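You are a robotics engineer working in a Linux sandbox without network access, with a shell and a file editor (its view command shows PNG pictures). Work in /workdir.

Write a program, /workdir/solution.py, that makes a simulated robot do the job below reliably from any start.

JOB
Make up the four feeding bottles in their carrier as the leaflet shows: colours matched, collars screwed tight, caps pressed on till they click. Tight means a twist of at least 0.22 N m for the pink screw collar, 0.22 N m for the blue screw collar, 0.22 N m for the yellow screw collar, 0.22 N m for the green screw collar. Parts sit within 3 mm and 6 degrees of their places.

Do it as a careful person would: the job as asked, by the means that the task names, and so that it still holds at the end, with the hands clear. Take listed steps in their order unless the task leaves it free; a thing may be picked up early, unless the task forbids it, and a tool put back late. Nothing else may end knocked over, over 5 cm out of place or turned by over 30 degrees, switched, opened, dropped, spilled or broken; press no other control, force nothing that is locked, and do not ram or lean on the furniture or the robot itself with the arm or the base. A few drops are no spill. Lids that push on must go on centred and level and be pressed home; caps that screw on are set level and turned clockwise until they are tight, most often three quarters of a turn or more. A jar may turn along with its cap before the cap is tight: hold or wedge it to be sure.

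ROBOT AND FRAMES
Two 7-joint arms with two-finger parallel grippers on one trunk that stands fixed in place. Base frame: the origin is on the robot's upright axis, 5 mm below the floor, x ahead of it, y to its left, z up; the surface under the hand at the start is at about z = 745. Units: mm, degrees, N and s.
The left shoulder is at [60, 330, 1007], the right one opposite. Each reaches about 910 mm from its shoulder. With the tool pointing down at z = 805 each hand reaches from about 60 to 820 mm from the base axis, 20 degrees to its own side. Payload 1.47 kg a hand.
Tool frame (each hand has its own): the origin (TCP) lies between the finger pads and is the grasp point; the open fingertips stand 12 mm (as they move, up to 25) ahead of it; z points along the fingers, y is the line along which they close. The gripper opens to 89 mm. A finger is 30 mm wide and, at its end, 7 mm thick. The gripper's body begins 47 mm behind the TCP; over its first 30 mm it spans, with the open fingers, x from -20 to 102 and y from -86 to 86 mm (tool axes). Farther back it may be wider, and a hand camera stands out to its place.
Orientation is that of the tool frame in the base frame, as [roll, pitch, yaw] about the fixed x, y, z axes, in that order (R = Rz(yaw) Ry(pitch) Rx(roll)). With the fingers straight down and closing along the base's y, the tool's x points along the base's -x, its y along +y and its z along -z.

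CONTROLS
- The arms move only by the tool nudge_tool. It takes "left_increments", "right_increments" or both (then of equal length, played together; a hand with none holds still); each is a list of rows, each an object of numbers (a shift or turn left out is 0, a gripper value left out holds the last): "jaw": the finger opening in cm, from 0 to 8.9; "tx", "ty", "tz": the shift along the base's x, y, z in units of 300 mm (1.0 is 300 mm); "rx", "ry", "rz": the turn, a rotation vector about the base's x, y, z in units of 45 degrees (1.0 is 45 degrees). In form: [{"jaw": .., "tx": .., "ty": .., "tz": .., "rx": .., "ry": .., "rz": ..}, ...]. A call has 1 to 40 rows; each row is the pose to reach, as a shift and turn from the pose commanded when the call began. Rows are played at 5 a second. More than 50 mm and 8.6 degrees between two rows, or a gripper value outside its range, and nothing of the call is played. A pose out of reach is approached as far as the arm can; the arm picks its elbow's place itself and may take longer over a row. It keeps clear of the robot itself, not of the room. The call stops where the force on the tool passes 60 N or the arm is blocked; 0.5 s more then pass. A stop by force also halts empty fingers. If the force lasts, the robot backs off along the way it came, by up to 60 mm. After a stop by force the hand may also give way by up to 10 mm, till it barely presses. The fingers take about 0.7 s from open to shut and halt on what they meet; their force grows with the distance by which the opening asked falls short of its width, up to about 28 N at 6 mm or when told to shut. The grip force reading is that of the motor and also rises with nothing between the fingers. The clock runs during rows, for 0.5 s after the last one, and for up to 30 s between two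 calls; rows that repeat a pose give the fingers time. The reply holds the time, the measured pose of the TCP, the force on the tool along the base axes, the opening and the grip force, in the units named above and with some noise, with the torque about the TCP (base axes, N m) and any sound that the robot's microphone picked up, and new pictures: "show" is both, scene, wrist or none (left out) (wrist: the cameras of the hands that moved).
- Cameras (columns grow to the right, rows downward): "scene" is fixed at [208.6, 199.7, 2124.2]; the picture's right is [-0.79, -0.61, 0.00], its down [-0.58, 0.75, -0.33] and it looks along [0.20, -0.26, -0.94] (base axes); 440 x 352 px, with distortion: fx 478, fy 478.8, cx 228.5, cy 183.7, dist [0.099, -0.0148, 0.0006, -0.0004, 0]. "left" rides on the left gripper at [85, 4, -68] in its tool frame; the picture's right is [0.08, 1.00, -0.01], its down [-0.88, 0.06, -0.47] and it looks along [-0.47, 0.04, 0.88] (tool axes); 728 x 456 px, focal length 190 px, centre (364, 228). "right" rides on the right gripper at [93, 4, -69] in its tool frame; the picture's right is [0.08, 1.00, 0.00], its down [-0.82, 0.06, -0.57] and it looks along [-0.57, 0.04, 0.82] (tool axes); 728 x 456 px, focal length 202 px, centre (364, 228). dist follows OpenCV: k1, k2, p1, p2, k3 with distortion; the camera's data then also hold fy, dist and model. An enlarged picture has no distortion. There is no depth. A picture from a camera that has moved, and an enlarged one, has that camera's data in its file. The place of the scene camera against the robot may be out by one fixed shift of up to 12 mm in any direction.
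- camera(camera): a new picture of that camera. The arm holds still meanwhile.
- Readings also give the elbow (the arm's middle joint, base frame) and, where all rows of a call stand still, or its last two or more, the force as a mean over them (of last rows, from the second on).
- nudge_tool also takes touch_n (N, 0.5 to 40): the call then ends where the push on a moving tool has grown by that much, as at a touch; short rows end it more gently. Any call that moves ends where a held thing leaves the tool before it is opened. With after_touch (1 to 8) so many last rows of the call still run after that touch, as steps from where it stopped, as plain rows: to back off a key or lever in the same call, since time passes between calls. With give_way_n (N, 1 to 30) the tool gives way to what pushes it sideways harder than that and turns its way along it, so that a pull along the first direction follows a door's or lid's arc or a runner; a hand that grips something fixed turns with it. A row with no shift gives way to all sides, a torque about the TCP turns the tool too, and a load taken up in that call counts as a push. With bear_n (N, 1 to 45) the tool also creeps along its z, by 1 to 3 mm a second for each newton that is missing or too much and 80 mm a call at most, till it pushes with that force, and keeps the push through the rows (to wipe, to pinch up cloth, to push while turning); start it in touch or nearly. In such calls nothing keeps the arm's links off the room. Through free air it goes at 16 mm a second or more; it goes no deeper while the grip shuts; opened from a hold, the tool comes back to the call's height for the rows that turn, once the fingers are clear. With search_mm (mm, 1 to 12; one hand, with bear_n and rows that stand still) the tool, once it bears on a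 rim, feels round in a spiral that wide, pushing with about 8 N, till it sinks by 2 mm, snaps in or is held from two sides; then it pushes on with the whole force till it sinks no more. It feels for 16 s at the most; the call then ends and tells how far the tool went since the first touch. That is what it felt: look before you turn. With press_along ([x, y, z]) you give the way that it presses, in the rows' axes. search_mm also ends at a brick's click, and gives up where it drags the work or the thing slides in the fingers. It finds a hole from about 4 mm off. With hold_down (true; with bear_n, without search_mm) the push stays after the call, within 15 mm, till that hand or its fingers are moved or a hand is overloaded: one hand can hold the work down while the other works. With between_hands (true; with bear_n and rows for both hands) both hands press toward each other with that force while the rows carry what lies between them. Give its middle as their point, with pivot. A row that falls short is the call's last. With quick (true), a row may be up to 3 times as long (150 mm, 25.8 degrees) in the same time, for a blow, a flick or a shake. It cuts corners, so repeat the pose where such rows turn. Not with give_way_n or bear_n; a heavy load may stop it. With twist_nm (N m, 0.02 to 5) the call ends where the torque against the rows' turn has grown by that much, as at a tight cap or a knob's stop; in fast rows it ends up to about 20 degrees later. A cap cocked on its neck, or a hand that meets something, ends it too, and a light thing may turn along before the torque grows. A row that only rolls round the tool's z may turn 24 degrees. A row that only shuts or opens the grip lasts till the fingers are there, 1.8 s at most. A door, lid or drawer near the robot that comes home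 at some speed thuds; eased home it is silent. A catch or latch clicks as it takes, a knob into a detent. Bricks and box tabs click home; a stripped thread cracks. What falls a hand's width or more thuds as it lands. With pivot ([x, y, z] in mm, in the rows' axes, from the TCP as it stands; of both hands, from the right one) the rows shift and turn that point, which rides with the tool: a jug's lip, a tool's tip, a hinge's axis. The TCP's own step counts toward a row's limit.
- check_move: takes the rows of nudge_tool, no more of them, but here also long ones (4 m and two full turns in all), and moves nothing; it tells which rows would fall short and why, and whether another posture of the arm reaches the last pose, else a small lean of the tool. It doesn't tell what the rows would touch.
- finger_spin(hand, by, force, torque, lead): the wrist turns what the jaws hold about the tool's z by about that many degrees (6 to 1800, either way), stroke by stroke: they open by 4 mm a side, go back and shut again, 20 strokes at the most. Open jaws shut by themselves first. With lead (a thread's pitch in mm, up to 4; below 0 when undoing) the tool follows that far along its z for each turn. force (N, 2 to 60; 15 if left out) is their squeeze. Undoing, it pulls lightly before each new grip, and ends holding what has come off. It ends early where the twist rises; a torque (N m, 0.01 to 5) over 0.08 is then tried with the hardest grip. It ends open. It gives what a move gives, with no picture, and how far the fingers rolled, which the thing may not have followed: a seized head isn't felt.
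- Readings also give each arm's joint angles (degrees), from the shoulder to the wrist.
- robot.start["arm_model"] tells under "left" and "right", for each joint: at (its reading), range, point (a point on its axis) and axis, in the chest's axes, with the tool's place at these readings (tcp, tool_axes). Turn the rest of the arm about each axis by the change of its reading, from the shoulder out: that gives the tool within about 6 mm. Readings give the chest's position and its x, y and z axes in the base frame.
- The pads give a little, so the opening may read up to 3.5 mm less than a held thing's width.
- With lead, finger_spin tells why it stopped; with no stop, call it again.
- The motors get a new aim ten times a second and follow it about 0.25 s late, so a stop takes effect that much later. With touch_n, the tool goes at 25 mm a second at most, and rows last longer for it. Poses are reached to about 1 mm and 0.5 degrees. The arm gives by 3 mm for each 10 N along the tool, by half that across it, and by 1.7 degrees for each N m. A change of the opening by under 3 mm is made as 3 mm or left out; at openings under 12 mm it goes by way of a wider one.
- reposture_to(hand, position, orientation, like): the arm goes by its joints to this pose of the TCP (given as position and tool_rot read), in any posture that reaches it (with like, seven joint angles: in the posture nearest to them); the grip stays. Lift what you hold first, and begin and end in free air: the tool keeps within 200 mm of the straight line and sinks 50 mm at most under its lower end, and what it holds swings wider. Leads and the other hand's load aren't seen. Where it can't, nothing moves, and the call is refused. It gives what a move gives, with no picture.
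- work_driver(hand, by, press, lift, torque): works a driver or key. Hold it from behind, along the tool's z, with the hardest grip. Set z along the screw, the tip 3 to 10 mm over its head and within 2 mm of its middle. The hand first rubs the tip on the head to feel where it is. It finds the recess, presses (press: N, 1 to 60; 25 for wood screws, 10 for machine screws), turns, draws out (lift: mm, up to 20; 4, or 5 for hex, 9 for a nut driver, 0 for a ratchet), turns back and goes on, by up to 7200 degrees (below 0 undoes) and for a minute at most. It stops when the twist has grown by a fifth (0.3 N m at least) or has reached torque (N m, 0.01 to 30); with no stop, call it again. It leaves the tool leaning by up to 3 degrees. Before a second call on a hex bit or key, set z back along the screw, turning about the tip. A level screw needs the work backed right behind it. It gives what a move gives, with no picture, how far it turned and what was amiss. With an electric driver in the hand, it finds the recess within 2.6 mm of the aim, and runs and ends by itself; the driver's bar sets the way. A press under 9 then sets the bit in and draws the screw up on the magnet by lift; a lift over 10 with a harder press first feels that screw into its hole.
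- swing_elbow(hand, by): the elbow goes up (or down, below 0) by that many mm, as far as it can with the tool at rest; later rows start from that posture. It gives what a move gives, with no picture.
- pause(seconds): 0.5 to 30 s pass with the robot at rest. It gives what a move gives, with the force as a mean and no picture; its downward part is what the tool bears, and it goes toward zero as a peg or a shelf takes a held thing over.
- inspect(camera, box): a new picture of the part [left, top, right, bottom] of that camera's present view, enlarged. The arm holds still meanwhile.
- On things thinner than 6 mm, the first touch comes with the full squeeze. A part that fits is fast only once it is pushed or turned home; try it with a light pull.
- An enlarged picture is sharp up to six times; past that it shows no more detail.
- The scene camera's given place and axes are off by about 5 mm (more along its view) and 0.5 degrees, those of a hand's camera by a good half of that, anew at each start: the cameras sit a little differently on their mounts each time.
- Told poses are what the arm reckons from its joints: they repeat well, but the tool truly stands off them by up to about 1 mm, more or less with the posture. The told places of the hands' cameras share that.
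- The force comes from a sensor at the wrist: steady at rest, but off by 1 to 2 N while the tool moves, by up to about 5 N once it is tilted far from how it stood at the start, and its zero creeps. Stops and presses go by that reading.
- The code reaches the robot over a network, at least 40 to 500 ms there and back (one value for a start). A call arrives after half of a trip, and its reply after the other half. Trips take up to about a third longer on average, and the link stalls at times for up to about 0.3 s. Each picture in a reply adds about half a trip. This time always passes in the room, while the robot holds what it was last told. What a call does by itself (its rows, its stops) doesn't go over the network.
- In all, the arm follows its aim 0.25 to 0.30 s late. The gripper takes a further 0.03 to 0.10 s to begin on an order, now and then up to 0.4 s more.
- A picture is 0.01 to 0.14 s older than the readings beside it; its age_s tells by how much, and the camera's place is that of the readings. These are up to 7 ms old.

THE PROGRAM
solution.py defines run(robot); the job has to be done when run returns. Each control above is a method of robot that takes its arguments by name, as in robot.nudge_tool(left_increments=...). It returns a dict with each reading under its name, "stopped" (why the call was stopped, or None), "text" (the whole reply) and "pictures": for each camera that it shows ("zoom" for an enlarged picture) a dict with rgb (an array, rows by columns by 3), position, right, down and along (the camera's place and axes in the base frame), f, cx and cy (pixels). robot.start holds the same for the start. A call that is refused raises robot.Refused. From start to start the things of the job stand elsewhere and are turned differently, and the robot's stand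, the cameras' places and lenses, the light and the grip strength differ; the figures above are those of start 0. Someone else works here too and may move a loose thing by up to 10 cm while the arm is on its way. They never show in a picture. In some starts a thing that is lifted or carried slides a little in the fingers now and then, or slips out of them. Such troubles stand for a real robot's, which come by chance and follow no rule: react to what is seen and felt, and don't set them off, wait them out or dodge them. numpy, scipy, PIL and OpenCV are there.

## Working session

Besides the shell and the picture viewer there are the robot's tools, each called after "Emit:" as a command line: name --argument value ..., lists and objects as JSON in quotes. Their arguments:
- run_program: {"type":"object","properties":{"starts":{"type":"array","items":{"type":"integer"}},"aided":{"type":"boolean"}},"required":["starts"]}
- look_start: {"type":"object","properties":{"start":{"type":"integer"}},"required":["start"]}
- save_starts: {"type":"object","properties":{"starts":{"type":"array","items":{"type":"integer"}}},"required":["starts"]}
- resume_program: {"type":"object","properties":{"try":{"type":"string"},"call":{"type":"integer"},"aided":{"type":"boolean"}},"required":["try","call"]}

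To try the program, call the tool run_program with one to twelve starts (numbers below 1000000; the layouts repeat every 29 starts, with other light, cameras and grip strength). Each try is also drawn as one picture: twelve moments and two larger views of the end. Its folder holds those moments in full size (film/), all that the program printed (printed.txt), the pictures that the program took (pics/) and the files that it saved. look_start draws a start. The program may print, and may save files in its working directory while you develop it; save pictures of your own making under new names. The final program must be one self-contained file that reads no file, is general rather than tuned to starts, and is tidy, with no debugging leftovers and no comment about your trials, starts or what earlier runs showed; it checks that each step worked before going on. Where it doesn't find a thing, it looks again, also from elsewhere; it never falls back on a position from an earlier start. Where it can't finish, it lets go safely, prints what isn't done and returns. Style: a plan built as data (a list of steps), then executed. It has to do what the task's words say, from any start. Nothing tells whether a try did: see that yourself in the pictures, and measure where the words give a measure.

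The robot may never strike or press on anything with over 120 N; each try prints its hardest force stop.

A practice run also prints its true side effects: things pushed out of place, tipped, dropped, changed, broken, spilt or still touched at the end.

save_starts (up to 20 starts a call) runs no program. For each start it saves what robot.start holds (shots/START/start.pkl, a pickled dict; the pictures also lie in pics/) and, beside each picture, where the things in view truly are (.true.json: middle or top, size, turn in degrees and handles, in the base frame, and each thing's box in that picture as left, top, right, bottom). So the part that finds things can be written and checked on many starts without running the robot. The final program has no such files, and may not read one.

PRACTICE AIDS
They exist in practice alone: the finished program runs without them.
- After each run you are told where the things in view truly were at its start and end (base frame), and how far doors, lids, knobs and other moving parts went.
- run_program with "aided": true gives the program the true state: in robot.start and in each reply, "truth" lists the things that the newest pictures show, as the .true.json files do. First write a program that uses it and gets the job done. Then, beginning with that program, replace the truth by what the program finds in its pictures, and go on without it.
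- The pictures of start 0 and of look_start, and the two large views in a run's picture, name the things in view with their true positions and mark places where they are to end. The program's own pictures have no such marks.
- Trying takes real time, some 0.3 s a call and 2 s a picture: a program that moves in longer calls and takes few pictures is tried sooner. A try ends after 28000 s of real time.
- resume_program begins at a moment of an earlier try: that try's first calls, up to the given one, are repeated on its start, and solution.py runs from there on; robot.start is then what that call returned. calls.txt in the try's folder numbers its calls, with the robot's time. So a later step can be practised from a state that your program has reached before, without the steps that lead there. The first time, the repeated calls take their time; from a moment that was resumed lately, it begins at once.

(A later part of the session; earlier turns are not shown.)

```bash
cd /workdir && sed -n 1,330p dev/src/g_job.py
```

```text
# ---------------------------------------------------------------- the job

TABLE_GUESS = 740
STATIONS = ((360, 140), (600, 140), (600, 420), (360, 420))
TIGHT, FIRM = 0.3, 0.5      # twists: the least that is accepted, and what is aimed for
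PRESS = 52                  # the hardest push on a cap


class Job(Arms):
    """The steps of the job. Each one checks its own result and raises Trouble if it is not good."""

    def __init__(self, robot):
        super().__init__(robot)
        self.surveys, self.origin = 0, None
        self.turned, self.tight, self.clicked = Counter(), set(), set()
        self.random = np.random.default_rng(0)
        self.whim = 0.0

    # ---- finding things

    def unfold(self):
        """Bring both arms into an elbow-up posture, with the cameras on the far side of the hands."""
        for hand in sorted(self.hands, key=lambda hand: -hand.sign * hand.p[1]):
            p = hand.chain.points[0] + [390, 0, 45]
            hand.go(p, pace=45)
            hand.reposture(p, outward(hand, p, 0), Chain.EASY)

    def survey(self):
        """Pictures of the whole table top, from somewhat different places each time."""
        shift = np.array([(0, 0), (50, 45), (-20, -35), (75, -10)][self.surveys % 4])
        self.surveys += 1
        views = []
        for hand in sorted(self.hands, key=lambda hand: hand.sign * hand.p[1]):
            for x, y in STATIONS + shift:
                R = outward(hand, hand.chain.points[0] + X, 25)
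                self.travel(hand, np.array([x, y * hand.sign, TABLE_GUESS + 260.0]), R, jaw=89)
                views.append(hand.zoom((108, 0, 620, 320), np.vstack([h.body() for h in self.hands])))
            self.park(hand)
        return views

    def get_bearings(self):
        """Find the carrier, calibrate both cameras on it, feel its height, and then find everything else."""
        self.scene = None
        views = self.survey()
        carrier, view = spot_carrier(views[:2] + views[4:6], TABLE_GUESS, (0.9, 0.95, 1, 1.05, 1.1))
        carrier, close, plate = carrier.refit([view], (3, 3, 0.01), 3, 0.03), {}, None
        if carrier.match < 0.4:
            raise Trouble("the carrier was not found")
        for hand in self.hands:
            self.park(self.other(hand))
            close[hand] = [self.view_carrier(hand, carrier, *pose) for pose in ((-90, 175), (0, 270), (90, 175))]
            carrier = calibrate(hand.lens, close[hand], carrier, plate)
            plate = carrier.centre[2] + PLATE * carrier.size
            view = close[hand][1]
            white = np.median(view.read(view.rgb, view.pixels(np.r_[carrier.centre[:2], plate] + circle(15, 3) * 15)), 0)
            hand.lens.gain = white.mean() / white
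        self.map_scene(views, carrier, [BOTTLE])
        found = []
        for hand in self.hands[::-1]:
            felt = self.touch_plate(hand)
            found.append(calibrate(hand.lens, close[hand], carrier, felt))
            log("calibrated", hand.side, hand.lens.error, found[-1].centre, found[-1].yaw, "%.3f" % found[-1].size, felt)  #dev
            seen = found[-1].refit([self.view_carrier(hand, carrier, 0, 175)], (3, 3, 1), 1)
            if seen.match < 0.45 or abs(felt - plate) > 9.5:
                raise Trouble("the carrier is not where it was seen")
        self.map_scene(views, Carrier((found[0].centre + found[1].centre) / 2, found[1].yaw,
                                      (found[0].size + found[1].size) / 2), SEATS)

    def map_scene(self, views, carrier, kinds):
        scene = Scene(carrier)
        scene.find_fixtures(views)
        scene.name_pockets(views)
        scene.take_stock(views, kinds)
        self.scene = scene

    def view_carrier(self, hand, carrier, spin, rise):
        far = length((carrier.centre - hand.chain.points[0])[:2])
        R = outward(hand, carrier.centre, np.clip((far - 620) / 6, 0, 35))
        self.travel(hand, carrier.centre + R[:, 2] / R[2, 2] * rise, R @ turn(Z, spin), jaw=89)
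        return self.look(hand, [ring.middle for ring in carrier.rings()], 50)

    def touch_plate(self, hand):
        """The height of the carrier's plate, felt between its rings."""
        spot = Part(POST, self.scene.carrier.centre + Z * (PLATE - height(POST)) * self.scene.size, Z, self.scene.size)
        stance = self.best(self.stances(hand, spot, pokes(spot, height(POST))), "touch the carrier")
        self.park(self.other(hand))
        self.travel(hand, stance.p + Z * 130, stance.R, stance.q, jaw=stance.grip.width)
        hand.go(stance.p + Z * 45)
        left = hand.feel(stance.p - Z * 12, stance.R, gently=22)
        self.lift(hand, 100)
        return spot.at(height(POST))[2] - 12 + left

    def look_again(self):
        """Find the carrier and the loose parts afresh."""
        views, scene = self.survey(), self.scene
        guesses = [scene.carrier, spot_carrier(views[:2] + views[4:6], scene.table, [scene.size])[0]]
        fits = []
        for guess in guesses:
            trial = copy(scene)
            trial.move_carrier(guess)
            near = sorted(views, key=lambda view: -view.trust(guess.centre))[:3]
            fits.append(trial.carrier.refit(near, (4, 4, 0.1), 2, cover=trial.stacked()))
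        log("carrier again", *[(c.centre, c.yaw, c.match) for c in fits])  #dev
        scene.move_carrier(max(fits, key=lambda carrier: carrier.match))
        scene.find_fixtures(views)
        scene.take_stock(views, SEATS)

    def sight_stack(self, view, colour, cover=()):
        """Bring the places of the carrier and of one pocket's stack up to date from a close picture."""
        scene = self.scene
        carrier = scene.carrier.refit([view], (2, 2, 0.2), 1, cover=[*cover, *scene.stacked()])
        log("carrier", carrier.centre, "%.1f %.2f" % (carrier.yaw, carrier.match))  #dev
        if carrier.match > 0.4:
            scene.move_carrier(carrier)
        stack = scene.stacks[colour] or [scene.ring(colour)]
        cover = [*cover, *scene.stacked(but=colour), *(r for r in scene.carrier.rings() if scene.stacks[colour])]
        stack = fit([view], lambda v: [part.moved(v) for part in stack], (1.5, 1.5, 0.01), cover)
        if not shows([view], stack[-1]):
            raise Trouble(f"the {colour} pocket is not as it was left")
        if scene.stacks[colour]:
            scene.stacks[colour] = stack
        else:
            scene.move_carrier(replace(scene.carrier, centre=scene.carrier.centre + stack[0].foot - scene.ring(colour).foot))

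    # ---- choosing

    def best(self, stances, purpose):
        """The cheapest stance; after a failure the choice varies, so that the next try differs."""
        if not stances:
            raise Trouble(f"no hand can {purpose}")
        return min(stances, key=lambda s: s.cost + s.grip.cost + self.whim * self.random.random())

    def placings(self, hand, choices, kind, colour):
        """Stances that set a part on its seat, for those grips that leave its foot free."""
        choices = [grip for grip in choices if grip.part.axis[2] < 0]
        return self.stances(hand, self.scene.seat(kind, colour), choices, self.scene.stacks[colour])

    def choose(self, kind, pockets):
        """The part to take next, the stance to take it in, and its pocket.

        Parts that have fallen over get the first choice of pockets; after that, far pockets come first.
        """
        pockets = sorted(pockets, key=lambda colour: -self.scene.ring(colour).foot[0])
        parts = [part for part in self.scene.loose if part.kind is kind]
        rounds = [([part], pockets) for part in parts if part.tilt > 20] + [(parts, [colour]) for colour in pockets]
        choices = grips(Part(kind, 0 * Z, Z, self.scene.size))

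        @lru_cache(None)
        def placing_costs(hand, colour):
            return {s.grip: s.cost for s in self.placings(hand, choices, kind, colour)[::-1]}

        for candidates, colours in rounds:
            options = []
            for part, hand in product(candidates, self.hands):
                matching = [colour for colour in colours if own_colour(kind, colour) == part.colour]
                usable = [grip for grip in choices if part.tilt > 20 or grip.part.axis[2] < -0.6]
                for stance, colour in product(self.stances(hand, part, usable, self.under(part)) if matching else (), matching):
                    cost = placing_costs(hand, colour).get(stance.grip, np.inf)
                    if part.tilt > 20:
                        passed_on = placing_costs(self.other(hand), colour)
                        cost = min([cost] + [3.5 + grip.cost + c for grip, c in passed_on.items() if stance.grip.part.axis[2] > 0])
                    options.append((cost + stance.cost + stance.grip.cost + self.whim * self.random.random(), part, stance, colour))
            options = [option for option in options if option[0] < np.inf]
            if options:
                log("choice", *[(o[0], o[1].foot, o[1].tilt, o[2].hand.side, angle(o[2].grip.part.axis, -Z), o[2].grip.width, o[2].spin, o[2].cost, o[3]) for o in [min(options, key=lambda option: option[0])]][0])  #dev
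                return min(options, key=lambda option: option[0])[1:]
        raise Trouble(f"no {kind.name} was found that a hand can take")

    def under(self, part):
        """The stack that a part is perched on, if any."""
        return [p for p in self.scene.stacked() if length((p.foot - part.middle)[:2]) < 20]

    # ---- taking and placing

    def grasp(self, hand, part, grip):
        """Shut the fingers on a part and check that they have it."""
        hand.set_jaw(grip.width - SQUEEZE.get(part.kind, grip.width))
        log("grasp", part.kind.name, "width %.1f opening %.1f force %.1f" % (grip.width, hand.opening, hand.squeeze), hand.force)  #dev
        if not hand.has(grip):
            raise Trouble(f"the fingers missed the {part.kind.name}")
        hand.held = Grip(part.carried(-hand.p @ hand.R, hand.R.T), grip.width)

    def pick(self, part, stance):
        """Look at a loose part from close by, take it and lift it."""
        hand, scene = stance.hand, self.scene
        self.park(self.other(hand))
        views = []
        for _ in range(3):
            self.hover(stance, part.at(part.kind.core[1]), jaw=stance.grip.width + SPARE)
            views.append(self.look(hand, [part.foot, part.at(height(part.kind))], 42))
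            others = [p for p in scene.loose if p is not part]
            cover = [p for p in others + scene.stacked() if length(p.foot - part.foot) < 160]
            standing = part.tilt < 8 and part.foot[2] < scene.floor(part.foot) + 2
            start = replace(part, foot=np.r_[part.foot[:2], scene.floor(part.foot)]) if standing else part
            seen = refit(views[-1:], start, (3, 3, 0.7 if standing else 2.5), 1.5 if standing else 5, cover)
            if not shows(views[-1:], seen):
                raise Trouble(f"the {part.kind.name} is not where it was seen")
            part, scene.loose = seen, others + [seen]
            same = self.stances(hand, part, [stance.grip], self.under(part))
            alike = [s for s in same if angle(s.R[:, 1], stance.R[:, 1]) < 25]
            stance = self.best(alike or same, f"take the {part.kind.name}")
            if alike:
                break
        left = self.lower(hand, stance.p, stance.R, gently=5)
        if left > 2.5:
            raise Trouble(f"the fingers met something beside the {part.kind.name}")
        self.grasp(hand, part, stance.grip)
        self.origin, scene.loose = part, others
        self.lift(hand, 70)

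    def sight_load(self, hand, view):
        """Measure how a part really sits in the fingers."""
        def posed(v):
            spin = Rot.from_rotvec([v[4], v[3], 0], degrees=True).as_matrix()
            pivot = Z * (fingertip(hand.opening) - 6)
            return [hand.held.part.carried(pivot - spin @ pivot + v[:3], spin).carried(hand.p, hand.R)]

        fits = [fit([view], posed, spread)[0] for spread in ((1.5, 0.6, 1.0, 2, 0.7), (4, 0.6, 5, 8, 1))]
        seen = fits[bool(fits[1].match > fits[0].match + 0.06)]
        log("load", (seen.middle - hand.load.middle) @ hand.R, "lean %.1f" % angle(seen.axis, hand.load.axis), "%.2f %.2f" % (fits[0].match, fits[1].match))  #dev
        if not shows([view], seen):
            raise Trouble(f"the {seen.kind.name} is not seen in the fingers")
        hand.held = Grip(seen.carried(-hand.p @ hand.R, hand.R.T), hand.held.width)

    def hand_over(self, giver, colour):
        """Pass a part to the other hand, in a grip from which that one can set it in place."""
        taker, part = self.other(giver), giver.load
        placing = {s.grip: s.cost for s in self.placings(taker, grips(part), part.kind, colour)[::-1]}
        meeting, options = np.array([470, 0, self.scene.table + 290]), []
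        for axis in leaning(*grid([50, 70, 90, 110], 90 * taker.sign + np.array([-25, 0, 25])).T):
            shown = replace(part, axis=axis, foot=meeting - axis * height(part.kind) / 2)
            takes = self.stances(taker, shown, list(placing), aloft=True)[:60]
            for give in self.stances(giver, shown, [giver.held], aloft=True)[:16:2] if takes else ():
                apart = gap_between(np.array([take.balls() for take in takes]), give.balls())
                options += [(give.cost + take.cost + take.grip.cost + placing[take.grip] + 3 * np.exp(-gap / 4), give, take)
                            for take, gap in zip(takes, apart) if gap > 2]
        if not options:
            raise Trouble(f"the {part.kind.name} cannot be passed to the other hand")
        _, give, take = min(options, key=lambda option: option[0])
        log("handover", give.p, give.R[:, 2], take.p, take.R[:, 2], np.degrees(give.q), np.degrees(take.q))  #dev
        way = -take.R[:, 2]
        self.travel(giver, give.p, give.R, give.q)
        self.travel(taker, take.p + way * 55, take.R, take.q, jaw=take.grip.width + SPARE)
        ends = [giver.load.foot, giver.load.at(height(part.kind))]
        self.sight_load(giver, self.look(giver, ends, 40))
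        view = self.look(taker, ends, 40)
        seen = refit([view], giver.load, (1.5, 1.5, 1.5), 1.5)
        if not shows([view], seen):
            raise Trouble(f"the {part.kind.name} is not seen in the other hand")
        p, R = take.grip.pose(seen, take.R[:, 1])
        taker.go(p + way * 45, R)
        if taker.feel(p, R, way) > 2.5:
            taker.go(p + way * 70)
            raise Trouble("the hands met too early")
        try:
            self.grasp(taker, seen, take.grip)
            giver.set_jaw(giver.held.width + 16)
            giver.held = None
        finally:
            empty = giver if taker.held else taker
            empty.go(empty.aim[0] - empty.R[:, 2] * 80, pace=20)
        self.park(giver)
        return taker

    def place(self, hand, colour):
        """Set the part in a hand on its seat, let go, and look whether it sits."""
        kind, scene = hand.held.part.kind, self.scene
        stance = self.best(self.placings(hand, [hand.held], kind, colour), f"set the {kind.name} in place")
        for attempt in range(5):
            top = (scene.stacks[colour] or [scene.ring(colour)])[-1]
            self.hover(stance, top.at(height(top.kind)))
            view = self.look(hand, [hand.load.foot, hand.load.at(height(kind)), top.at(height(top.kind)), scene.ring(colour).foot], 38)
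            self.sight_load(hand, view)
            self.sight_stack(view, colour, [hand.load])
            seat = scene.seat(kind, colour)
            p, R = hand.held.pose(seat, stance.R[:, 1])
            if angle(R[:, 2], stance.R[:, 2]) > 5:
                stance = self.best(self.placings(hand, [hand.held], kind, colour), f"set the {kind.name} in place")
                continue
            nudge = leaning(90, 120 * attempt) * (attempt > 1)
            left = self.lower(hand, p + nudge - Z * 0.7, R, gently=15) - 0.7
            log("placed", kind.name, colour, "left %.1f" % left, hand.p - p, hand.force)  #dev
            if left < (6.5 if kind is CAP else 3):
                break
            self.lift(hand, 30)
        else:
            raise Trouble(f"the {kind.name} does not go onto its seat")
        hand.set_jaw(hand.held.width + SPARE)
        hand.held = None
        scene.stacks[colour].append(seat)
        self.lift(hand, 36)
        self.check_top(stance, colour, 6.5 if kind is CAP else 2.5)

    def check_top(self, stance, colour, proud):
        """Look whether the top part of a stack sits centred, level and no more than so proud of its seat."""
        scene = self.scene
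        seat = scene.stacks[colour][-1]
        self.hover(stance, seat.at(height(seat.kind)))
        view = self.look(stance.hand, [seat.at(height(seat.kind)), scene.ring(colour).foot], 42)
        scene.stacks[colour].pop()
        cover = scene.stacked() + scene.carrier.rings()
        fits = [refit([view], seat, *spread, cover) for spread in (((1.5, 1.5, 1), 1), ((3, 3, 4), 6))]
        seen = fits[bool(fits[1].match > fits[0].match + 0.06)]
        off = seen.at(seen.kind.core[1]) - seat.at(seat.kind.core[1])
        log("top", seat.kind.name, colour, off, "tilt %.1f" % seen.tilt, "%.2f %.2f" % (fits[0].match, fits[1].match))  #dev
        if not shows([view], seen):
            raise Trouble(f"the {seat.kind.name} is not on the {colour} bottle")
        if length(off[:2]) > 4 or off[2] > proud or seen.tilt > 5:
            scene.loose.append(seen)
            raise Askew(f"the {seat.kind.name} of the {colour} bottle sits askew")
        scene.stacks[colour].append(seat)

    def put_back(self, hand):
        """Set the part in a hand down where it was taken from, or as near to that as there is room."""
        scene, kind = self.scene, hand.held.part.kind
        around = scene.obstacles()
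        spots = self.origin.middle * [1, 1, 0] + grid(*[np.arange(-400, 401, 20)] * 2, [0])
        spots = spots[scene.on_tray(spots, -45)]
        spots[:, 2] = scene.floor(spots)
        spots = spots[around.query(spots + Z * 25)[0] > 45]
        near = spots[np.argsort(length(spots - hand.chain.points[0] - X * 450))[:6]]
        for spot, tilt, heading in product(near, (0, *kind.tilts)[kind is TUBE:], (180, 90, 270, 0)):
            axis = leaning(tilt, heading)
            foot = spot + (Z * rest_height(kind, tilt) - axis * [1, 1, 0] * height(kind) / 2) * scene.size
            for stance in self.stances(hand, replace(hand.load, foot=foot, axis=axis), [hand.held])[:1]:
                self.park(self.other(hand))
                self.travel(hand, stance.p + Z * 70, stance.R, stance.q)
                hand.feel(stance.p - Z * 3, stance.R)
                return
```

```bash
cd /workdir && sed -n 330,640p dev/src/g_job.py
```

```text
                return

    def fit_part(self, kind, pockets):
        """Take one part of a kind and set it in one of these pockets."""
        part, stance, colour = self.choose(kind, pockets)
        self.pick(part, stance)
        hand = stance.hand
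        if not self.placings(hand, [hand.held], kind, colour):
            hand = self.hand_over(hand, colour)
        self.place(hand, colour)

    # ---- screwing

    def plan_twist(self, colour):
        """A stance that holds a bottle from the side, and the other hand's stances along a stroke on its collar."""
        bottle, collar = self.scene.seat(BOTTLE, colour), self.scene.seat(COLLAR, colour).moved(-Z * 4)
        stack, options = [self.scene.seat(kind, colour) for kind in (BOTTLE, TUBE, TEAT, COLLAR)], []
        for holder, turner in permutations(self.hands):
            holds = self.stances(holder, bottle, grips(bottle, HOLDING_BANDS, (72, 80, 87)), stack)[:16]
            turns = self.stances(turner, collar, grips(collar, BANDS[COLLAR][:1], TILTS[:7] + (40,)), stack) if holds else []
            balls = np.array([stance.balls() for stance in turns])
            for hold in holds if turns else ():
                apart = np.minimum(*(gap_between(balls + [0, 0, rise, 0], hold.balls()) for rise in (0, 30)))
                free = {(stance.grip, stance.spin): stance for stance, gap in zip(turns, apart) if gap > 7}
                for stance in free.values():
                    stroke = [stance]
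                    while len(stroke) < 12 and (after := free.get((stance.grip, (stroke[-1].spin - 10) % 360))):
                        if np.abs(after.q - stroke[-1].q).max() > 0.6:
                            break
                        stroke.append(after)
                        cost = hold.cost + 2 * stance.grip.cost + max(s.cost for s in stroke) + 10 / (len(stroke) - 1)
                        options.append((cost, hold, list(stroke)))
        return min([option for option in options if len(option[2]) > 3], key=lambda option: option[0], default=None)

    def screw(self, colour):
        """Hold a bottle with one hand and screw its collar tight with the other."""
        plan, scene = self.plan_twist(colour), self.scene
        if not plan:
            raise Trouble(f"the hands cannot both get at the {colour} bottle")
        _, hold, stroke = plan
        holder, middle = hold.hand, stroke[len(stroke) // 2]
        turner, grip = middle.hand, middle.grip
        log("twist", colour, plan[0], holder.side, hold.R[:, 2], hold.p, np.degrees(hold.q), "turner tilt", angle(grip.part.axis, -Z), len(stroke))  #dev
        self.park(turner)
        self.travel(holder, hold.p + Z * 125, hold.R, hold.q, jaw=hold.grip.width + SPARE + 2)
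        if self.lower(holder, hold.p, hold.R, gently=0, touch=6) > 3:
            raise Trouble(f"the hand met something beside the {colour} bottle")
        holder.set_jaw(0, loaded=True)
        log("holder", holder.opening, holder.squeeze, holder.force, np.degrees(holder.q))  #dev
        if not holder.has(hold.grip):
            raise Trouble(f"the fingers missed the {colour} bottle")
        collar = scene.stacks[colour][-1]
        self.hover(middle, collar.at(height(COLLAR)), jaw=grip.width + SPARE)
        view = self.look(turner, collar.middle, 50)
        collar = refit([view], collar, (2, 2, 1), 1, scene.stacked()[:0] + scene.stacks[colour][:-1])
        if not shows([view], collar):
            raise Trouble(f"the {colour} collar is not seen on its bottle")
        collar = replace(collar, foot=collar.middle - Z * length(collar.middle - collar.foot), axis=Z)
        if self.lower(turner, *grip.pose(collar, middle.R[:, 1]), gently=0) > 2.5:
            raise Trouble(f"the fingers met something beside the {colour} collar")
        twist = self.wind(holder, stroke, collar, colour)
        scene.stacks[colour][-1] = scene.seat(COLLAR, colour).moved(Z * (TIGHT_SEAT - SEATS[COLLAR]) * scene.size)
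        self.lift(turner, 45)
        holder.set_jaw(hold.grip.width + SPARE + 2)
        self.hover(middle, collar.at(height(COLLAR)))
        view = self.look(turner, collar.middle, 50)
        seen = refit([view], scene.stacks[colour][-1], (2, 2, 3), 3, scene.stacks[colour][:-1])
        log("screwed", colour, "twist %.2f" % twist, self.turned[colour], seen.foot - scene.stacks[colour][-1].foot, seen.tilt, seen.match)  #dev
        self.park(turner)
        self.lift(holder, 125)
        if twist < TIGHT:
            raise Trouble(f"the {colour} collar does not come tight")
        self.tight.add(colour)

    def wind(self, holder, stroke, collar, colour):
        """Turn a collar clockwise, stroke by stroke, until it is firm; returns the twist that the holder felt."""
        turner, grip, sweep = stroke[0].hand, stroke[0].grip, 10 * (len(stroke) - 1)

        def pose(done):
            return grip.pose(collar.moved(-Z * LEAD * (wound + done) / 360), turn(Z, -done) @ stroke[0].R[:, 1])

        def felt():
            return -(holder.torque + np.cross(holder.p - collar.foot, holder.force) / 1000)[2]

        wound, done, twist, snug = 0.0, sweep / 2, 0.0, 0
        while wound < 900 and twist < FIRM and snug < 30:
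            turner.play(paced([turner.aim] + [pose(a) for a in np.linspace(done, 0, 12)], 20))
            slack, done = felt(), 0.0
            turner.set_jaw(0, loaded=True)
            if not turner.has(grip):
                raise Trouble(f"the fingers missed the {colour} collar")
            while done < sweep - 2 and twist < FIRM and snug < 30:
                if twist < 0.1:
                    free = turner.play([pose(a) for a in np.arange(sweep, done, -5)[::-1]], loaded=True, twist_nm=0.12)
                    done = angle(turner.R[:, 1], stroke[0].R[:, 1])
                    if free:
                        break
                done, snug = done + 2, snug + 1
                turner.play([pose(done)], loaded=True)
                twist = felt() - slack
                log("   snug %.0f twist %.2f" % (wound + done, twist), turner.force, turner.torque)  #dev
            log("   stroke %.0f twist %.2f" % (wound + done, felt() - slack), turner.force, turner.torque, turner.opening)  #dev
            turner.set_jaw(grip.width + 8, loaded=True)
            wound += done
            self.turned[colour] += done
        return twist

    # ---- capping

    def press(self, colour):
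        """Push a cap home with the fingertips, keeping them over its middle as the arm gives."""
        cap = self.scene.stacks[colour][-1]
        stances = [replace(stance, cost=stance.cost + length(hand.p - cap.foot) / 500) for hand in self.hands
                   for stance in self.stances(hand, cap, pokes(cap, height(CAP)), self.scene.stacks[colour])]
        stance = self.best(stances, f"press the {colour} bottle's cap")
        hand = stance.hand
        self.park(self.other(hand))
        self.travel(hand, stance.p + Z * 25, stance.R, stance.q, jaw=stance.grip.width)
        slack = hand.force[2]
        left = hand.feel(stance.p - Z * 3, stance.R, gently=15)
        log("press from %.1f" % (left - 3), hand.side, angle(stance.R[:, 2], -Z))  #dev
        if left > 13:
            raise Trouble(f"the fingers met something over the {colour} bottle")
        drift, heard = np.zeros(3), hand.heard
        for _ in range(24):
            if "snap" in heard or "click" in heard or hand.force[2] - slack > PRESS - 4 or hand.p[2] < stance.p[2] - 8:
                break
            off = (stance.p - hand.p) * [1, 1, 0]
            drift += 0.3 * off
            hand.play([(hand.aim[0] + 0.7 * off + drift - Z * 3.5, stance.R @ hand.R.T @ hand.aim[1])], loaded=True)
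            heard += hand.heard
            log("   push", hand.p - stance.p, hand.force, hand.heard)  #dev
        hand.play(paced([hand.aim, (stance.p + Z * 5, stance.R)], 8), loaded=True)
        self.lift(hand, 25)
        if "snap" in heard or "click" in heard:
            self.clicked.add(colour)
        self.check_top(stance, colour, 2.5)
        if colour not in self.clicked:
            raise Trouble(f"the cap of the {colour} bottle did not click")

    # ---- the carrier

    def workable(self, carrier):
        """Whether both hands could get at every bottle, with the carrier at a place."""
        scene = self.scene
        self.scene = copy(scene)
        self.scene.move_carrier(carrier)
        self.scene.loose = [part for part in scene.loose if part.kind in (COLLAR, CAP)]
        self.scene.stacks = {c: [self.scene.seat(kind, c) for kind in (BOTTLE, TEAT, COLLAR)] for c in COLOURS}
        far_first = sorted(set(COLOURS) - self.tight, key=lambda colour: -self.scene.ring(colour).foot[0])
        good = all((plan := self.plan_twist(colour)) and len(plan[2]) > 5 and plan[0] < 7 for colour in far_first)
        self.scene = scene
        return good

    def free_places(self):
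        """Places that the carrier can be slid to in a straight line, with how far each is."""
        scene, start = self.scene, self.scene.carrier
        low = np.vstack([scene.fixtures(), *(part.cloud()[::5] for part in scene.loose)])
        low = low[(low[:, 2] < scene.table + 60) & (length(low - start.centre) < 330)]
        table = Delaunay(scene.fixtures()[::3, :2])
        sides, places = np.multiply(CARRIER, scene.size), []
        for x, y, yaw in grid(np.arange(-160, 61, 10), np.arange(-100, 101, 10), np.arange(-24, 25, 6)):
            shift = np.array([x, y, 0])
            if table.find_simplex((start.centre + shift - X * 60)[:2]) >= 0 and not any(
                    within(low, start.centre + shift * k, start.yaw + yaw * k, sides + 14 * k).any() for k in (1, 0.75, 0.5, 0.25)):
                places.append((length(shift), replace(start, centre=start.centre + shift, yaw=start.yaw + yaw)))
        return places

    def position_carrier(self):
        """Slide the carrier nearer, no farther than needed, if both hands could not get at every bottle."""
        def stretch(carrier):
            reach = max(length((ring.foot - hand.chain.points[0])[:2]) for ring in carrier.rings() for hand in self.hands)
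            return abs(reach - 680) + abs((carrier.yaw + 45) % 90 - 45)

        if self.workable(self.scene.carrier):
            return
        places = self.free_places()
        goals = [min(near, key=stretch) for limit in (42, 70, 100, 170) if (near := [c for far, c in places if far <= limit])]
        goal = next((goal for goal in goals if self.workable(goal)), None)
        log("slide", self.scene.carrier, goal)  #dev
        if not goal:
            return
        moved, options = copy(self.scene), []
        moved.move_carrier(goal)
        for hand, colour in product(self.hands, COLOURS):
            ring = self.scene.ring(colour)
            for stance in self.stances(hand, ring, grips(ring, tilts=TILTS[:9]), self.scene.stacks[colour])[:20]:
                p, R = stance.grip.pose(moved.ring(colour), turn(Z, goal.yaw - self.scene.carrier.yaw) @ stance.R[:, 1])
                options.append((stance.cost + stance.grip.cost, colour, stance, paced([(stance.p, stance.R), (p, R)], 10, 2)))
        bystanders = cKDTree(np.vstack([self.scene.fixtures(), *(part.cloud() for part in self.scene.loose)]))
        for _, colour, stance, path in sorted(options, key=lambda option: option[0]):
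            hand, ring = stance.hand, self.scene.ring(colour)
            if gaps(bystanders, hand.balls(*map(np.array, zip(*path)), opening=stance.grip.width + SPARE)).min() > 6:
                self.park(self.other(hand))
                self.hover(stance, ring.at(height(RING)), jaw=stance.grip.width + SPARE)
                self.sight_stack(self.look(hand, ring.middle, 70), colour)
                if self.lower(hand, *stance.grip.pose(self.scene.ring(colour), stance.R[:, 1])) > 3:
                    raise Trouble("the fingers met something beside the carrier's ring")
                hand.set_jaw(0)
                slid = hand.has(stance.grip) and hand.play(path, touch_n=12)
                hand.set_jaw(stance.grip.width + SPARE)
                self.lift(hand, 60)
                if not slid:
                    raise Trouble("the carrier did not slide")
                self.scene = moved
                seen = goal.refit([self.view_carrier(hand, goal, 0, 200)], (4, 4, 0.1), 3, cover=moved.stacked())
                if seen.match < 0.45:
                    raise Trouble("the carrier is not where it was slid to")
                return moved.move_carrier(seen)
        raise Trouble("no hand can slide the carrier")

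    # ---- steps and their retries

    def add(self, kind):
        """Add one more part of a kind to a bottle that is ready for it."""
        ready = [colour for colour, stack in self.scene.stacks.items()
                 if len(stack) == list(SEATS).index(kind) and (kind is not CAP or colour in self.tight)]
        if ready:
            self.fit_part(kind, ready)

    def add_collar(self):
        def unscrewed():
            return [c for c, stack in self.scene.stacks.items() if len(stack) == 4 and c not in self.tight]

        if not unscrewed():
            self.add(COLLAR)
        for colour in unscrewed()[-1:]:
            self.screw(colour)

    def add_cap(self):
        def unpressed():
            return [c for c, stack in self.scene.stacks.items() if len(stack) == 5 and c not in self.clicked]

        if not unpressed():
            self.add(CAP)
        for colour in unpressed()[-1:]:
            self.press(colour)

    def stand_clear(self):
        """Set down whatever is held, let go, and take both hands out of the way, the upper one first."""
        for hand in sorted(self.hands, key=lambda hand: (bool(hand.held), -hand.p[2])):
            if hand.held:
                self.put_back(hand)
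                hand.held = None
            if hand.squeeze > 0.6:
                hand.set_jaw(hand.opening + SPARE + 2)
            if hand.p[2] < TABLE_GUESS + 200:
                self.lift(hand, 60)
            self.park(hand)

    def attempt(self, step):
        """Carry out a step; after trouble, stand clear, look again and retry."""
        trouble = None
        for tries in range(step.tries):
            self.whim = 0.5 * tries
            try:
                if trouble and not isinstance(trouble, Askew):
                    self.stand_clear()
                    if step.needs_scene:
                        self.look_again()
                mark(self, step, tries)  #dev
                step.action(self, *step.arguments)
                return True
            except (Trouble, self.hands[0].robot.Refused) as error:
                trouble = error
                print(f"{step.title}: {error}")
                log("TROUBLE", step.title, error)  #dev
        return False

    def left_to_do(self):
        if not self.scene:
            return ["the carrier and the parts were not found"]
        left = [f"no {kind.name} in place for the {colour} pocket"
                for colour, stack in self.scene.stacks.items() for kind in list(SEATS)[len(stack):]]
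        return (left + [f"the {colour} collar is not tight" for colour in COLOURS if colour not in self.tight]
                + [f"the {colour} bottle's cap has not clicked" for colour in COLOURS if colour not in self.clicked])


@dataclass(frozen=True)
class Step:
    title: str
    action: object
    arguments: tuple = ()
    needs_scene: bool = True
    tries: int = 5


PLAN = [Step("unfold the arms", Job.unfold, needs_scene=False),
        Step("find the carrier and the parts", Job.get_bearings, needs_scene=False),
        Step("have the carrier within reach", Job.position_carrier),
        *4 * [Step("stand a bottle in its pocket", Job.add, (BOTTLE,))],
        *4 * [Step("put in a vent tube", Job.add, (TUBE,))],
        *4 * [Step("put on a teat", Job.add, (TEAT,))],
        *4 * [Step("screw on a collar", Job.add_collar)],
        *4 * [Step("press on a cap", Job.add_cap)]]
FINISH = Step("take the hands clear", Job.stand_clear, needs_scene=False)


def run(robot):
    job = Job(robot)
    for step in PLAN:
        if not job.attempt(step):
            break
    job.attempt(FINISH)
    print("\n".join(f"Not done: {item}" for item in job.left_to_do()) or "All four bottles are made up.")
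```

```bash
cd /workdir && cat dev/src/e_scene.py dev/hooks.py dev/load.py dev/build.py
```

```text
# ---------------------------------------------------------------- the work place

def own_colour(kind, pocket):
    """The colour of the part of a kind that belongs in a pocket."""
    return {TUBE: "teal", TEAT: "latex", CAP: None}.get(kind, pocket)


def rectangle(sides, step):
    return along_line(np.array([(1, 1, 0), (-1, 1, 0), (-1, -1, 0), (1, -1, 0), (1, 1, 0)]) * [*sides, 0] / 2, step)


def within(points, centre, yaw, sides):
    return (np.abs((points[..., :2] - centre[:2]) @ turn(Z, yaw)[:2, :2]) < np.divide(sides, 2)).all(-1)


def overlap(a, b):
    """Whether two sightings claim the same room."""
    room = 22 if TUBE in (a.kind, b.kind) else 30
    return min(length(a.middle - b.middle), length(a.at(a.kind.core[1]) - b.at(b.kind.core[1]))) < room


class Scene:
    """Everything known about the table top."""

    def __init__(self, carrier):
        self.carrier, self.table, self.size = carrier, carrier.centre[2], carrier.size
        self.trays, self.leaflet, self.loose, self.pockets = [], None, [], {}
        self.stacks = {colour: [] for colour in COLOURS}

    def ring(self, colour):
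        return replace(self.carrier.rings()[self.pockets[colour]], colour=colour)

    def seat(self, kind, colour):
        """A part as it is to sit in the pocket of a colour."""
        base = self.ring(colour).foot
        if self.stacks[colour]:
            base[:2] = self.stacks[colour][0].foot[:2]
        return Part(kind, base + Z * SEATS[kind] * self.size, Z, self.size, own_colour(kind, colour))

    def stacked(self, but=None):
        return [part for colour, stack in self.stacks.items() if colour != but for part in stack]

    def move_carrier(self, carrier):
        carrier = replace(carrier, yaw=(carrier.yaw - self.carrier.yaw + 45) % 90 - 45 + self.carrier.yaw,
                          centre=np.r_[carrier.centre[:2], self.table], size=self.size)
        shifts = [new.foot - old.foot for new, old in zip(carrier.rings(), self.carrier.rings())]
        self.stacks = {colour: [part.moved(shifts[self.pockets[colour]]) for part in stack]
                       for colour, stack in self.stacks.items()}
        self.carrier = carrier

    def on_tray(self, points, margin=0):
        return np.any([within(points, *tray, np.multiply(TRAY, self.size) + 2 * margin) for tray in self.trays], 0)

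    def floor(self, points):
        on_plate = within(points, self.carrier.centre, self.carrier.yaw, np.multiply(CARRIER, self.size))
        return self.table + self.size * np.maximum(TRAY_FLOOR * self.on_tray(points), PLATE * on_plate)

    def fixtures(self):
        """Points on the trays' rims and posts and on the leaflet."""
        rim = rectangle(TRAY, 3) + Z * TRAY_RIM
        tray = np.vstack([rim, *(skin(POST) + [*post, TRAY_FLOOR] for post in POSTS)]) * self.size
        sheet = grid(np.arange(-LEAFLET[0] / 2 - 8, LEAFLET[0] / 2 + 9, 4), np.arange(0, LEAFLET[1], 4))
        pieces = [(tray, pose) for pose in self.trays] + [(sheet @ [Y, leaning(LEAFLET_LEAN, 0)], self.leaflet)]
        return np.vstack([centre + points @ turn(Z, yaw).T for points, (centre, yaw) in pieces])

    def obstacles(self, but=()):
        parts = [part for part in self.loose + self.stacked() + self.carrier.rings()
                 if not any(part.kind is own.kind and overlap(part, own) for own in but)]
        return cKDTree(np.vstack([self.fixtures(), *(part.cloud() for part in parts)]), compact_nodes=False,
                       balanced_tree=False)

    def find_fixtures(self, views):
        """Find the trays by their rims, and the leaflet's foot as a pale strip behind the coloured table."""
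        def draw_paper(view, pixels):
            return np.clip((0.2 - view.read(view.hsv()[1], pixels)) / 0.05, -1, 1)

        cells = np.dstack(np.meshgrid(np.arange(*CHART[0], CELL), np.arange(*CHART[1], CELL)))
        edges = chart(views, self.table + TRAY_RIM * self.size, draw_edges)
        rim = rectangle(TRAY, CELL)[:, :2] * self.size
        found = [stamp_on(edges, rim[1:], -unit(np.diff(rim, axis=0)).dot([1, 1j]) ** 2, np.arange(-50, 50, 1.0),
                          side * (cells[..., 1] - self.carrier.centre[1]) > 60) for side in (1, -1)]
        strip = grid(np.arange(3, 20, CELL), np.arange(-LEAFLET[0] / 2, LEAFLET[0] / 2, CELL))
        beside = grid(np.arange(3, 30, CELL), LEAFLET[0] / 2 + np.arange(6, 90, CELL)) @ [[1, 0.6], [0, 1]]
        points = np.vstack([strip, strip * [-1, 1], beside, beside * [1, -1]])
        self.trays = [(np.r_[place, self.table], yaw) for _, place, yaw in found]
        _, place, yaw = stamp_on(chart(views, self.table, draw_paper), points,
                                 np.where(np.arange(len(points)) < len(strip), 1.5, -1.0), np.arange(-45, 45, 1.0),
                                 ~self.on_tray(cells, 10))
        self.leaflet = np.r_[place, self.table], yaw

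    def name_pockets(self, views):
        rings = np.array([core_points(RING, self.size, ring.foot, Z) for ring in self.carrier.rings()])
        shares = [colour_share(views, [view.likeness(colour) for view in views], rings).mean(1) for colour in COLOURS]
        self.pockets = dict(zip(COLOURS, linear_sum_assignment(shares, maximize=True)[1]))

    def sightings(self, views, kind, colour, count):
        """Fitted sightings of a kind of part; lying poses are tried unless enough stand plainly upright."""
        spots = grid(np.arange(200, 1020, 2.5), np.arange(-720, 720, 2.5), [0])
        spots[:, 2] = self.floor(spots)
        spots = spots[sum(view.trust(spots) for view in views) > 0.15]
        found = []
        for tilts in ((0,), kind.tilts):
            for guess in search(views, kind, self.size, colour, spots, tilts, 2 * count + 3):
                near = sorted(views, key=lambda view: -view.trust(guess.middle))[:3]
                part = refit(near, guess, (2, 2, 2 if guess.tilt else 0.5), 5 if guess.tilt or kind is TUBE else 0.01)
                found.append(replace(part, match=np.sqrt(part.match * max(guess.match, 0))))
            if sum(part.match > (0.4 if kind is BOTTLE else 0.48) for part in found) >= count:
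                break
        return found

    def take_stock(self, views, kinds):
        """Find the parts of these kinds that are not yet in the carrier."""
        wanted = Counter((kind, own_colour(kind, colour)) for kind in kinds for colour, stack in self.stacks.items()
                         if kind not in [part.kind for part in stack])
        found = [part for (kind, colour), count in wanted.items() for part in self.sightings(views, kind, colour, count)]
        self.loose = []
        for part in sorted(found, key=lambda part: -part.match):
            if part.match > 0.25 and wanted[part.kind, part.colour] and not any(
                    overlap(part, other) for other in self.loose + self.stacked()):
                wanted[part.kind, part.colour] -= 1
                self.loose.append(part)
        for part in self.loose:  #dev
            log("stock", part.kind.name, part.colour, part.middle, "tilt %.0f match %.2f" % (part.tilt, part.match))  #dev
        log("missing", [(k[0].name, k[1], n) for k, n in wanted.items() if n])  #dev


import pickle as _pk, time as _time, os as _os
np.set_printoptions(precision=1,suppress=True,linewidth=250)
_S=dict(t=0,n=0,k=0,f=None,m=0)
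def log(*a):
    if _S['f'] is None: _S['f']=open('log.txt' if not _os.path.exists('dev') else '/dev/stdout','a')
    print('%6.1f'%_S['t'],*[('%.2f'%x if isinstance(x,(float,np.floating)) else x) for x in a],file=_S['f'],flush=True)
def told(hand,reply):
    _S['t']=reply['time_s']
    extra=[x for x in reply['text'].split('\n') if not x.startswith(('left_','right_','chest','time_s','truth','arm_model'))]
    extra=[x[:170] for x in extra if 'force on the tool changed' not in x and 'joints allow' not in x]
    if extra and _S['t']>0: log('   told',hand.side,extra)
def keep(views,part):
    if _os.path.exists('dev'): return
    v=views[-1]; im=np.uint8(v.rgb*(0.6+0.4*v.open[...,None]))[...,::-1].copy()
    t=Trace(v,part,[],0.6)
    for u,w in zip(t.pixels+0.5+0.5j,t.peaks.max(1) if len(t.peaks) else []): cv2.circle(im,(int(u.real),int(u.imag)),1,(0,0,255) if w>0.3 else (255,0,0),-1)
    cv2.imwrite('k%04d_%s.jpg'%(_S['t'],part.kind.name),im,[1,70])
def mark(job,step,tries):
    log('STEP',_S['m'],step.title,tries,'cpu %.0f'%_time.process_time())
    if job.scene:
        sc=job.scene; P=lambda p:(p.kind.name,p.foot,p.axis,p.size,p.colour)
        _pk.dump(dict(carrier=(sc.carrier.centre,sc.carrier.yaw,sc.size),trays=sc.trays,leaflet=sc.leaflet,pockets=sc.pockets,loose=[P(p) for p in sc.loose],stacks={c:[P(p) for p in s] for c,s in sc.stacks.items()},lens=[(h.lens.error,h.lens.gain) for h in job.hands],tight=job.tight),open('s%02d.pkl'%_S['m'],'wb'))
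    _S['m']+=1
import glob,pickle,json,time,sys
exec(''.join(open(f).read() for f in sorted(glob.glob('/workdir/dev/src/*.py'))))
exec(open('/workdir/dev/hooks.py').read())
np.set_printoptions(precision=2,suppress=True,linewidth=200)
KS=(0,1,5,7,8,14,16,17,18,19,23,28)
def truth(k):
    S={}
    for c in ('scene','left','right'):
        for t in json.load(open(f'/workdir/shots/{k}/pics/000_{c}.true.json'))['things']: S[tuple(t['centre'][:2])]=t
    return list(S.values())
def data(k):
    D=pickle.load(open(f'/workdir/runs/012_start{k}/data.pkl','rb')); L={h:Lens() for h in('left','right')}
    for d in D:
        if 'pic' in d:
            b=np.vstack([finger_balls(d['opening']),palm_balls(d['opening'],np.array([90,4,-68.]))])
            d['view']=View(d['pic'],L[d['hand']],carried(b,d['p'][None],d['R'][None])[0])
    return D,L
def draw(v,parts,cover=(),k=1):
    im=np.uint8(v.rgb*(0.6+0.4*v.open[...,None]))[...,::-1].copy()
    if k>1: im=cv2.resize(im,None,fx=k,fy=k,interpolation=cv2.INTER_CUBIC)
    for p in parts:
        t=Trace(v,p,[*cover,*[q for q in parts if q is not p]],0.6)
        for u,w in zip((t.pixels+0.5+0.5j)*k,t.peaks.max(1)):
            cv2.circle(im,(int(u.real),int(u.imag)),0 if k==1 else 1,(0,0,255) if w>0.3 else (255,0,0),-1)
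    return im
def mont(ims,n,name='a',w=1600):
    ims=list(ims)
    while len(ims)%n: ims.append(ims[0]*0)
    M=np.vstack([np.hstack(ims[i:i+n]) for i in range(0,len(ims),n)])
    if M.shape[1]>w: M=cv2.resize(M,None,fx=w/M.shape[1],fy=w/M.shape[1],interpolation=cv2.INTER_AREA)
    cv2.imwrite(f'/workdir/pics/{name}.png',M)
class Rims:
    def __init__(s): s.d={}
    def add(s,v,p,cover=(),win=1.3):
        t=Trace(v,p,cover,win); 
        if not len(t.peaks): return
        ac=(np.arange(t.peaks.shape[1])-t.peaks.shape[1]//2)*t.STEP
        d=ac[t.peaks.argmax(1)]/p.size; w=t.peaks.max(1); l=t.local.copy()
        t.local=l+0.1*unit(l*[1,1,0]); a=t.offsets(p)*10/p.size; t.local=l+0.1*Z; b=t.offsets(p)*10/p.size
        V=np.array(p.kind.profile+p.kind.clear,float); rz=np.c_[length(l[:,:2]),l[:,2]]
        for i in range(len(l)):
            j=length(V-rz[i]).argmin()
            key=('rim',*V[j]) if length(V[j]-rz[i])<0.01 else ('flank',round(rz[i,0]/3)*3,round(rz[i,1]/6)*6)
            s.d.setdefault((p.kind.name,)+key,[]).append((a[i],b[i],d[i],w[i]))
    def show(s):
        for k in sorted(s.d,key=lambda k:(k[0],k[3],k[2])):
            A=np.array(s.d[k]); g=A[A[:,3]>0.6]
            if len(A)<25: continue
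            if len(g)<5: print(k[0],k[1],float(k[2]),float(k[3]),len(A),'unseen'); continue
            x=np.zeros(2)
            for _ in range(10):
                w=1/(1+((g[:,2]-g[:,:2]@x)/0.3)**2); x=np.linalg.solve(g[:,:2].T*w@g[:,:2]+0.01*w.sum()*np.eye(2),g[:,:2].T*w@g[:,2])
            print(k[0],k[1],float(k[2]),float(k[3]),'n',len(A),'seen %.2f'%(len(g)/len(A)),'dr,dz',x,'mad %.2f'%np.median(abs(g[:,2]-g[:,:2]@x)))
def calibrated(k,touch=True):
    D,L=data(k); S=[d['view'] for d in D if d['kind']=='survey']; K=truth(k)[0]
    c0=Carrier(np.array([*K['centre'][:2],K['foot_top_z'][0]+3]),K['yaw']+1,K['size'][0]/180*0.99); C={}
    for h in L:
        z=[d['z'] for d in D if d['kind']=='touch' and d['hand']==h][0]+0.3
        C[h]=calibrate(L[h],[d['view'] for d in D if d['kind']=='carrier' and d['hand']==h],c0,z if touch else None)
    return D,L,C,K
def scene_of(k):
    D,L,C,K=calibrated(k); c=C['left']; S=[d['view'] for d in D if d['kind']=='survey']
    for h in L:
        v=[d['view'] for d in D if d['kind']=='carrier' and d['hand']==h][1]
        w=np.median(v.read(v.rgb,v.pixels(c.centre+Z*10+circle(15,3)*15)),0); L[h].gain=w.mean()/w
    sc=Scene(c); sc.find_fixtures(S); sc.name_pockets(S)
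    return D,S,sc
class FakeRobot:
    class Refused(Exception): pass
    def __init__(s,k): s.start=pickle.load(open(f'/workdir/shots/{k%29}/start.pkl','rb'))
KINDS={k.name:k for k in (BOTTLE,TUBE,TEAT,COLLAR,CAP,RING)}
def job_from(path,k):
    d=pickle.load(open(path,'rb')); j=Job(FakeRobot(k)); sc=j.scene=Scene(Carrier(*d['carrier'])); P=lambda t:Part(KINDS[t[0]],*t[1:])
    sc.trays,sc.leaflet,sc.pockets=d['trays'],d['leaflet'],d['pockets']; sc.loose=[P(t) for t in d['loose']]; sc.stacks={c:[P(t) for t in s] for c,s in d['stacks'].items()}
    for h,(e,g) in zip(j.hands,d['lens']): h.lens.error,h.lens.gain=e,g
    j.tight=d['tight']
    return j
import glob,sys
src=''.join(open(f).read() for f in sorted(glob.glob('/workdir/dev/src/*.py')))
if 'final' in sys.argv: src=''.join(l for l in src.splitlines(True) if not l.rstrip().endswith('#dev'))
else:
    src+=open('/workdir/dev/hooks.py').read()
    for f in sys.argv[1:]: src+=open(f).read()
compile(src,'solution.py','exec')
open('/workdir/solution.py','w').write(src); print(len(src.splitlines()),'lines')
```

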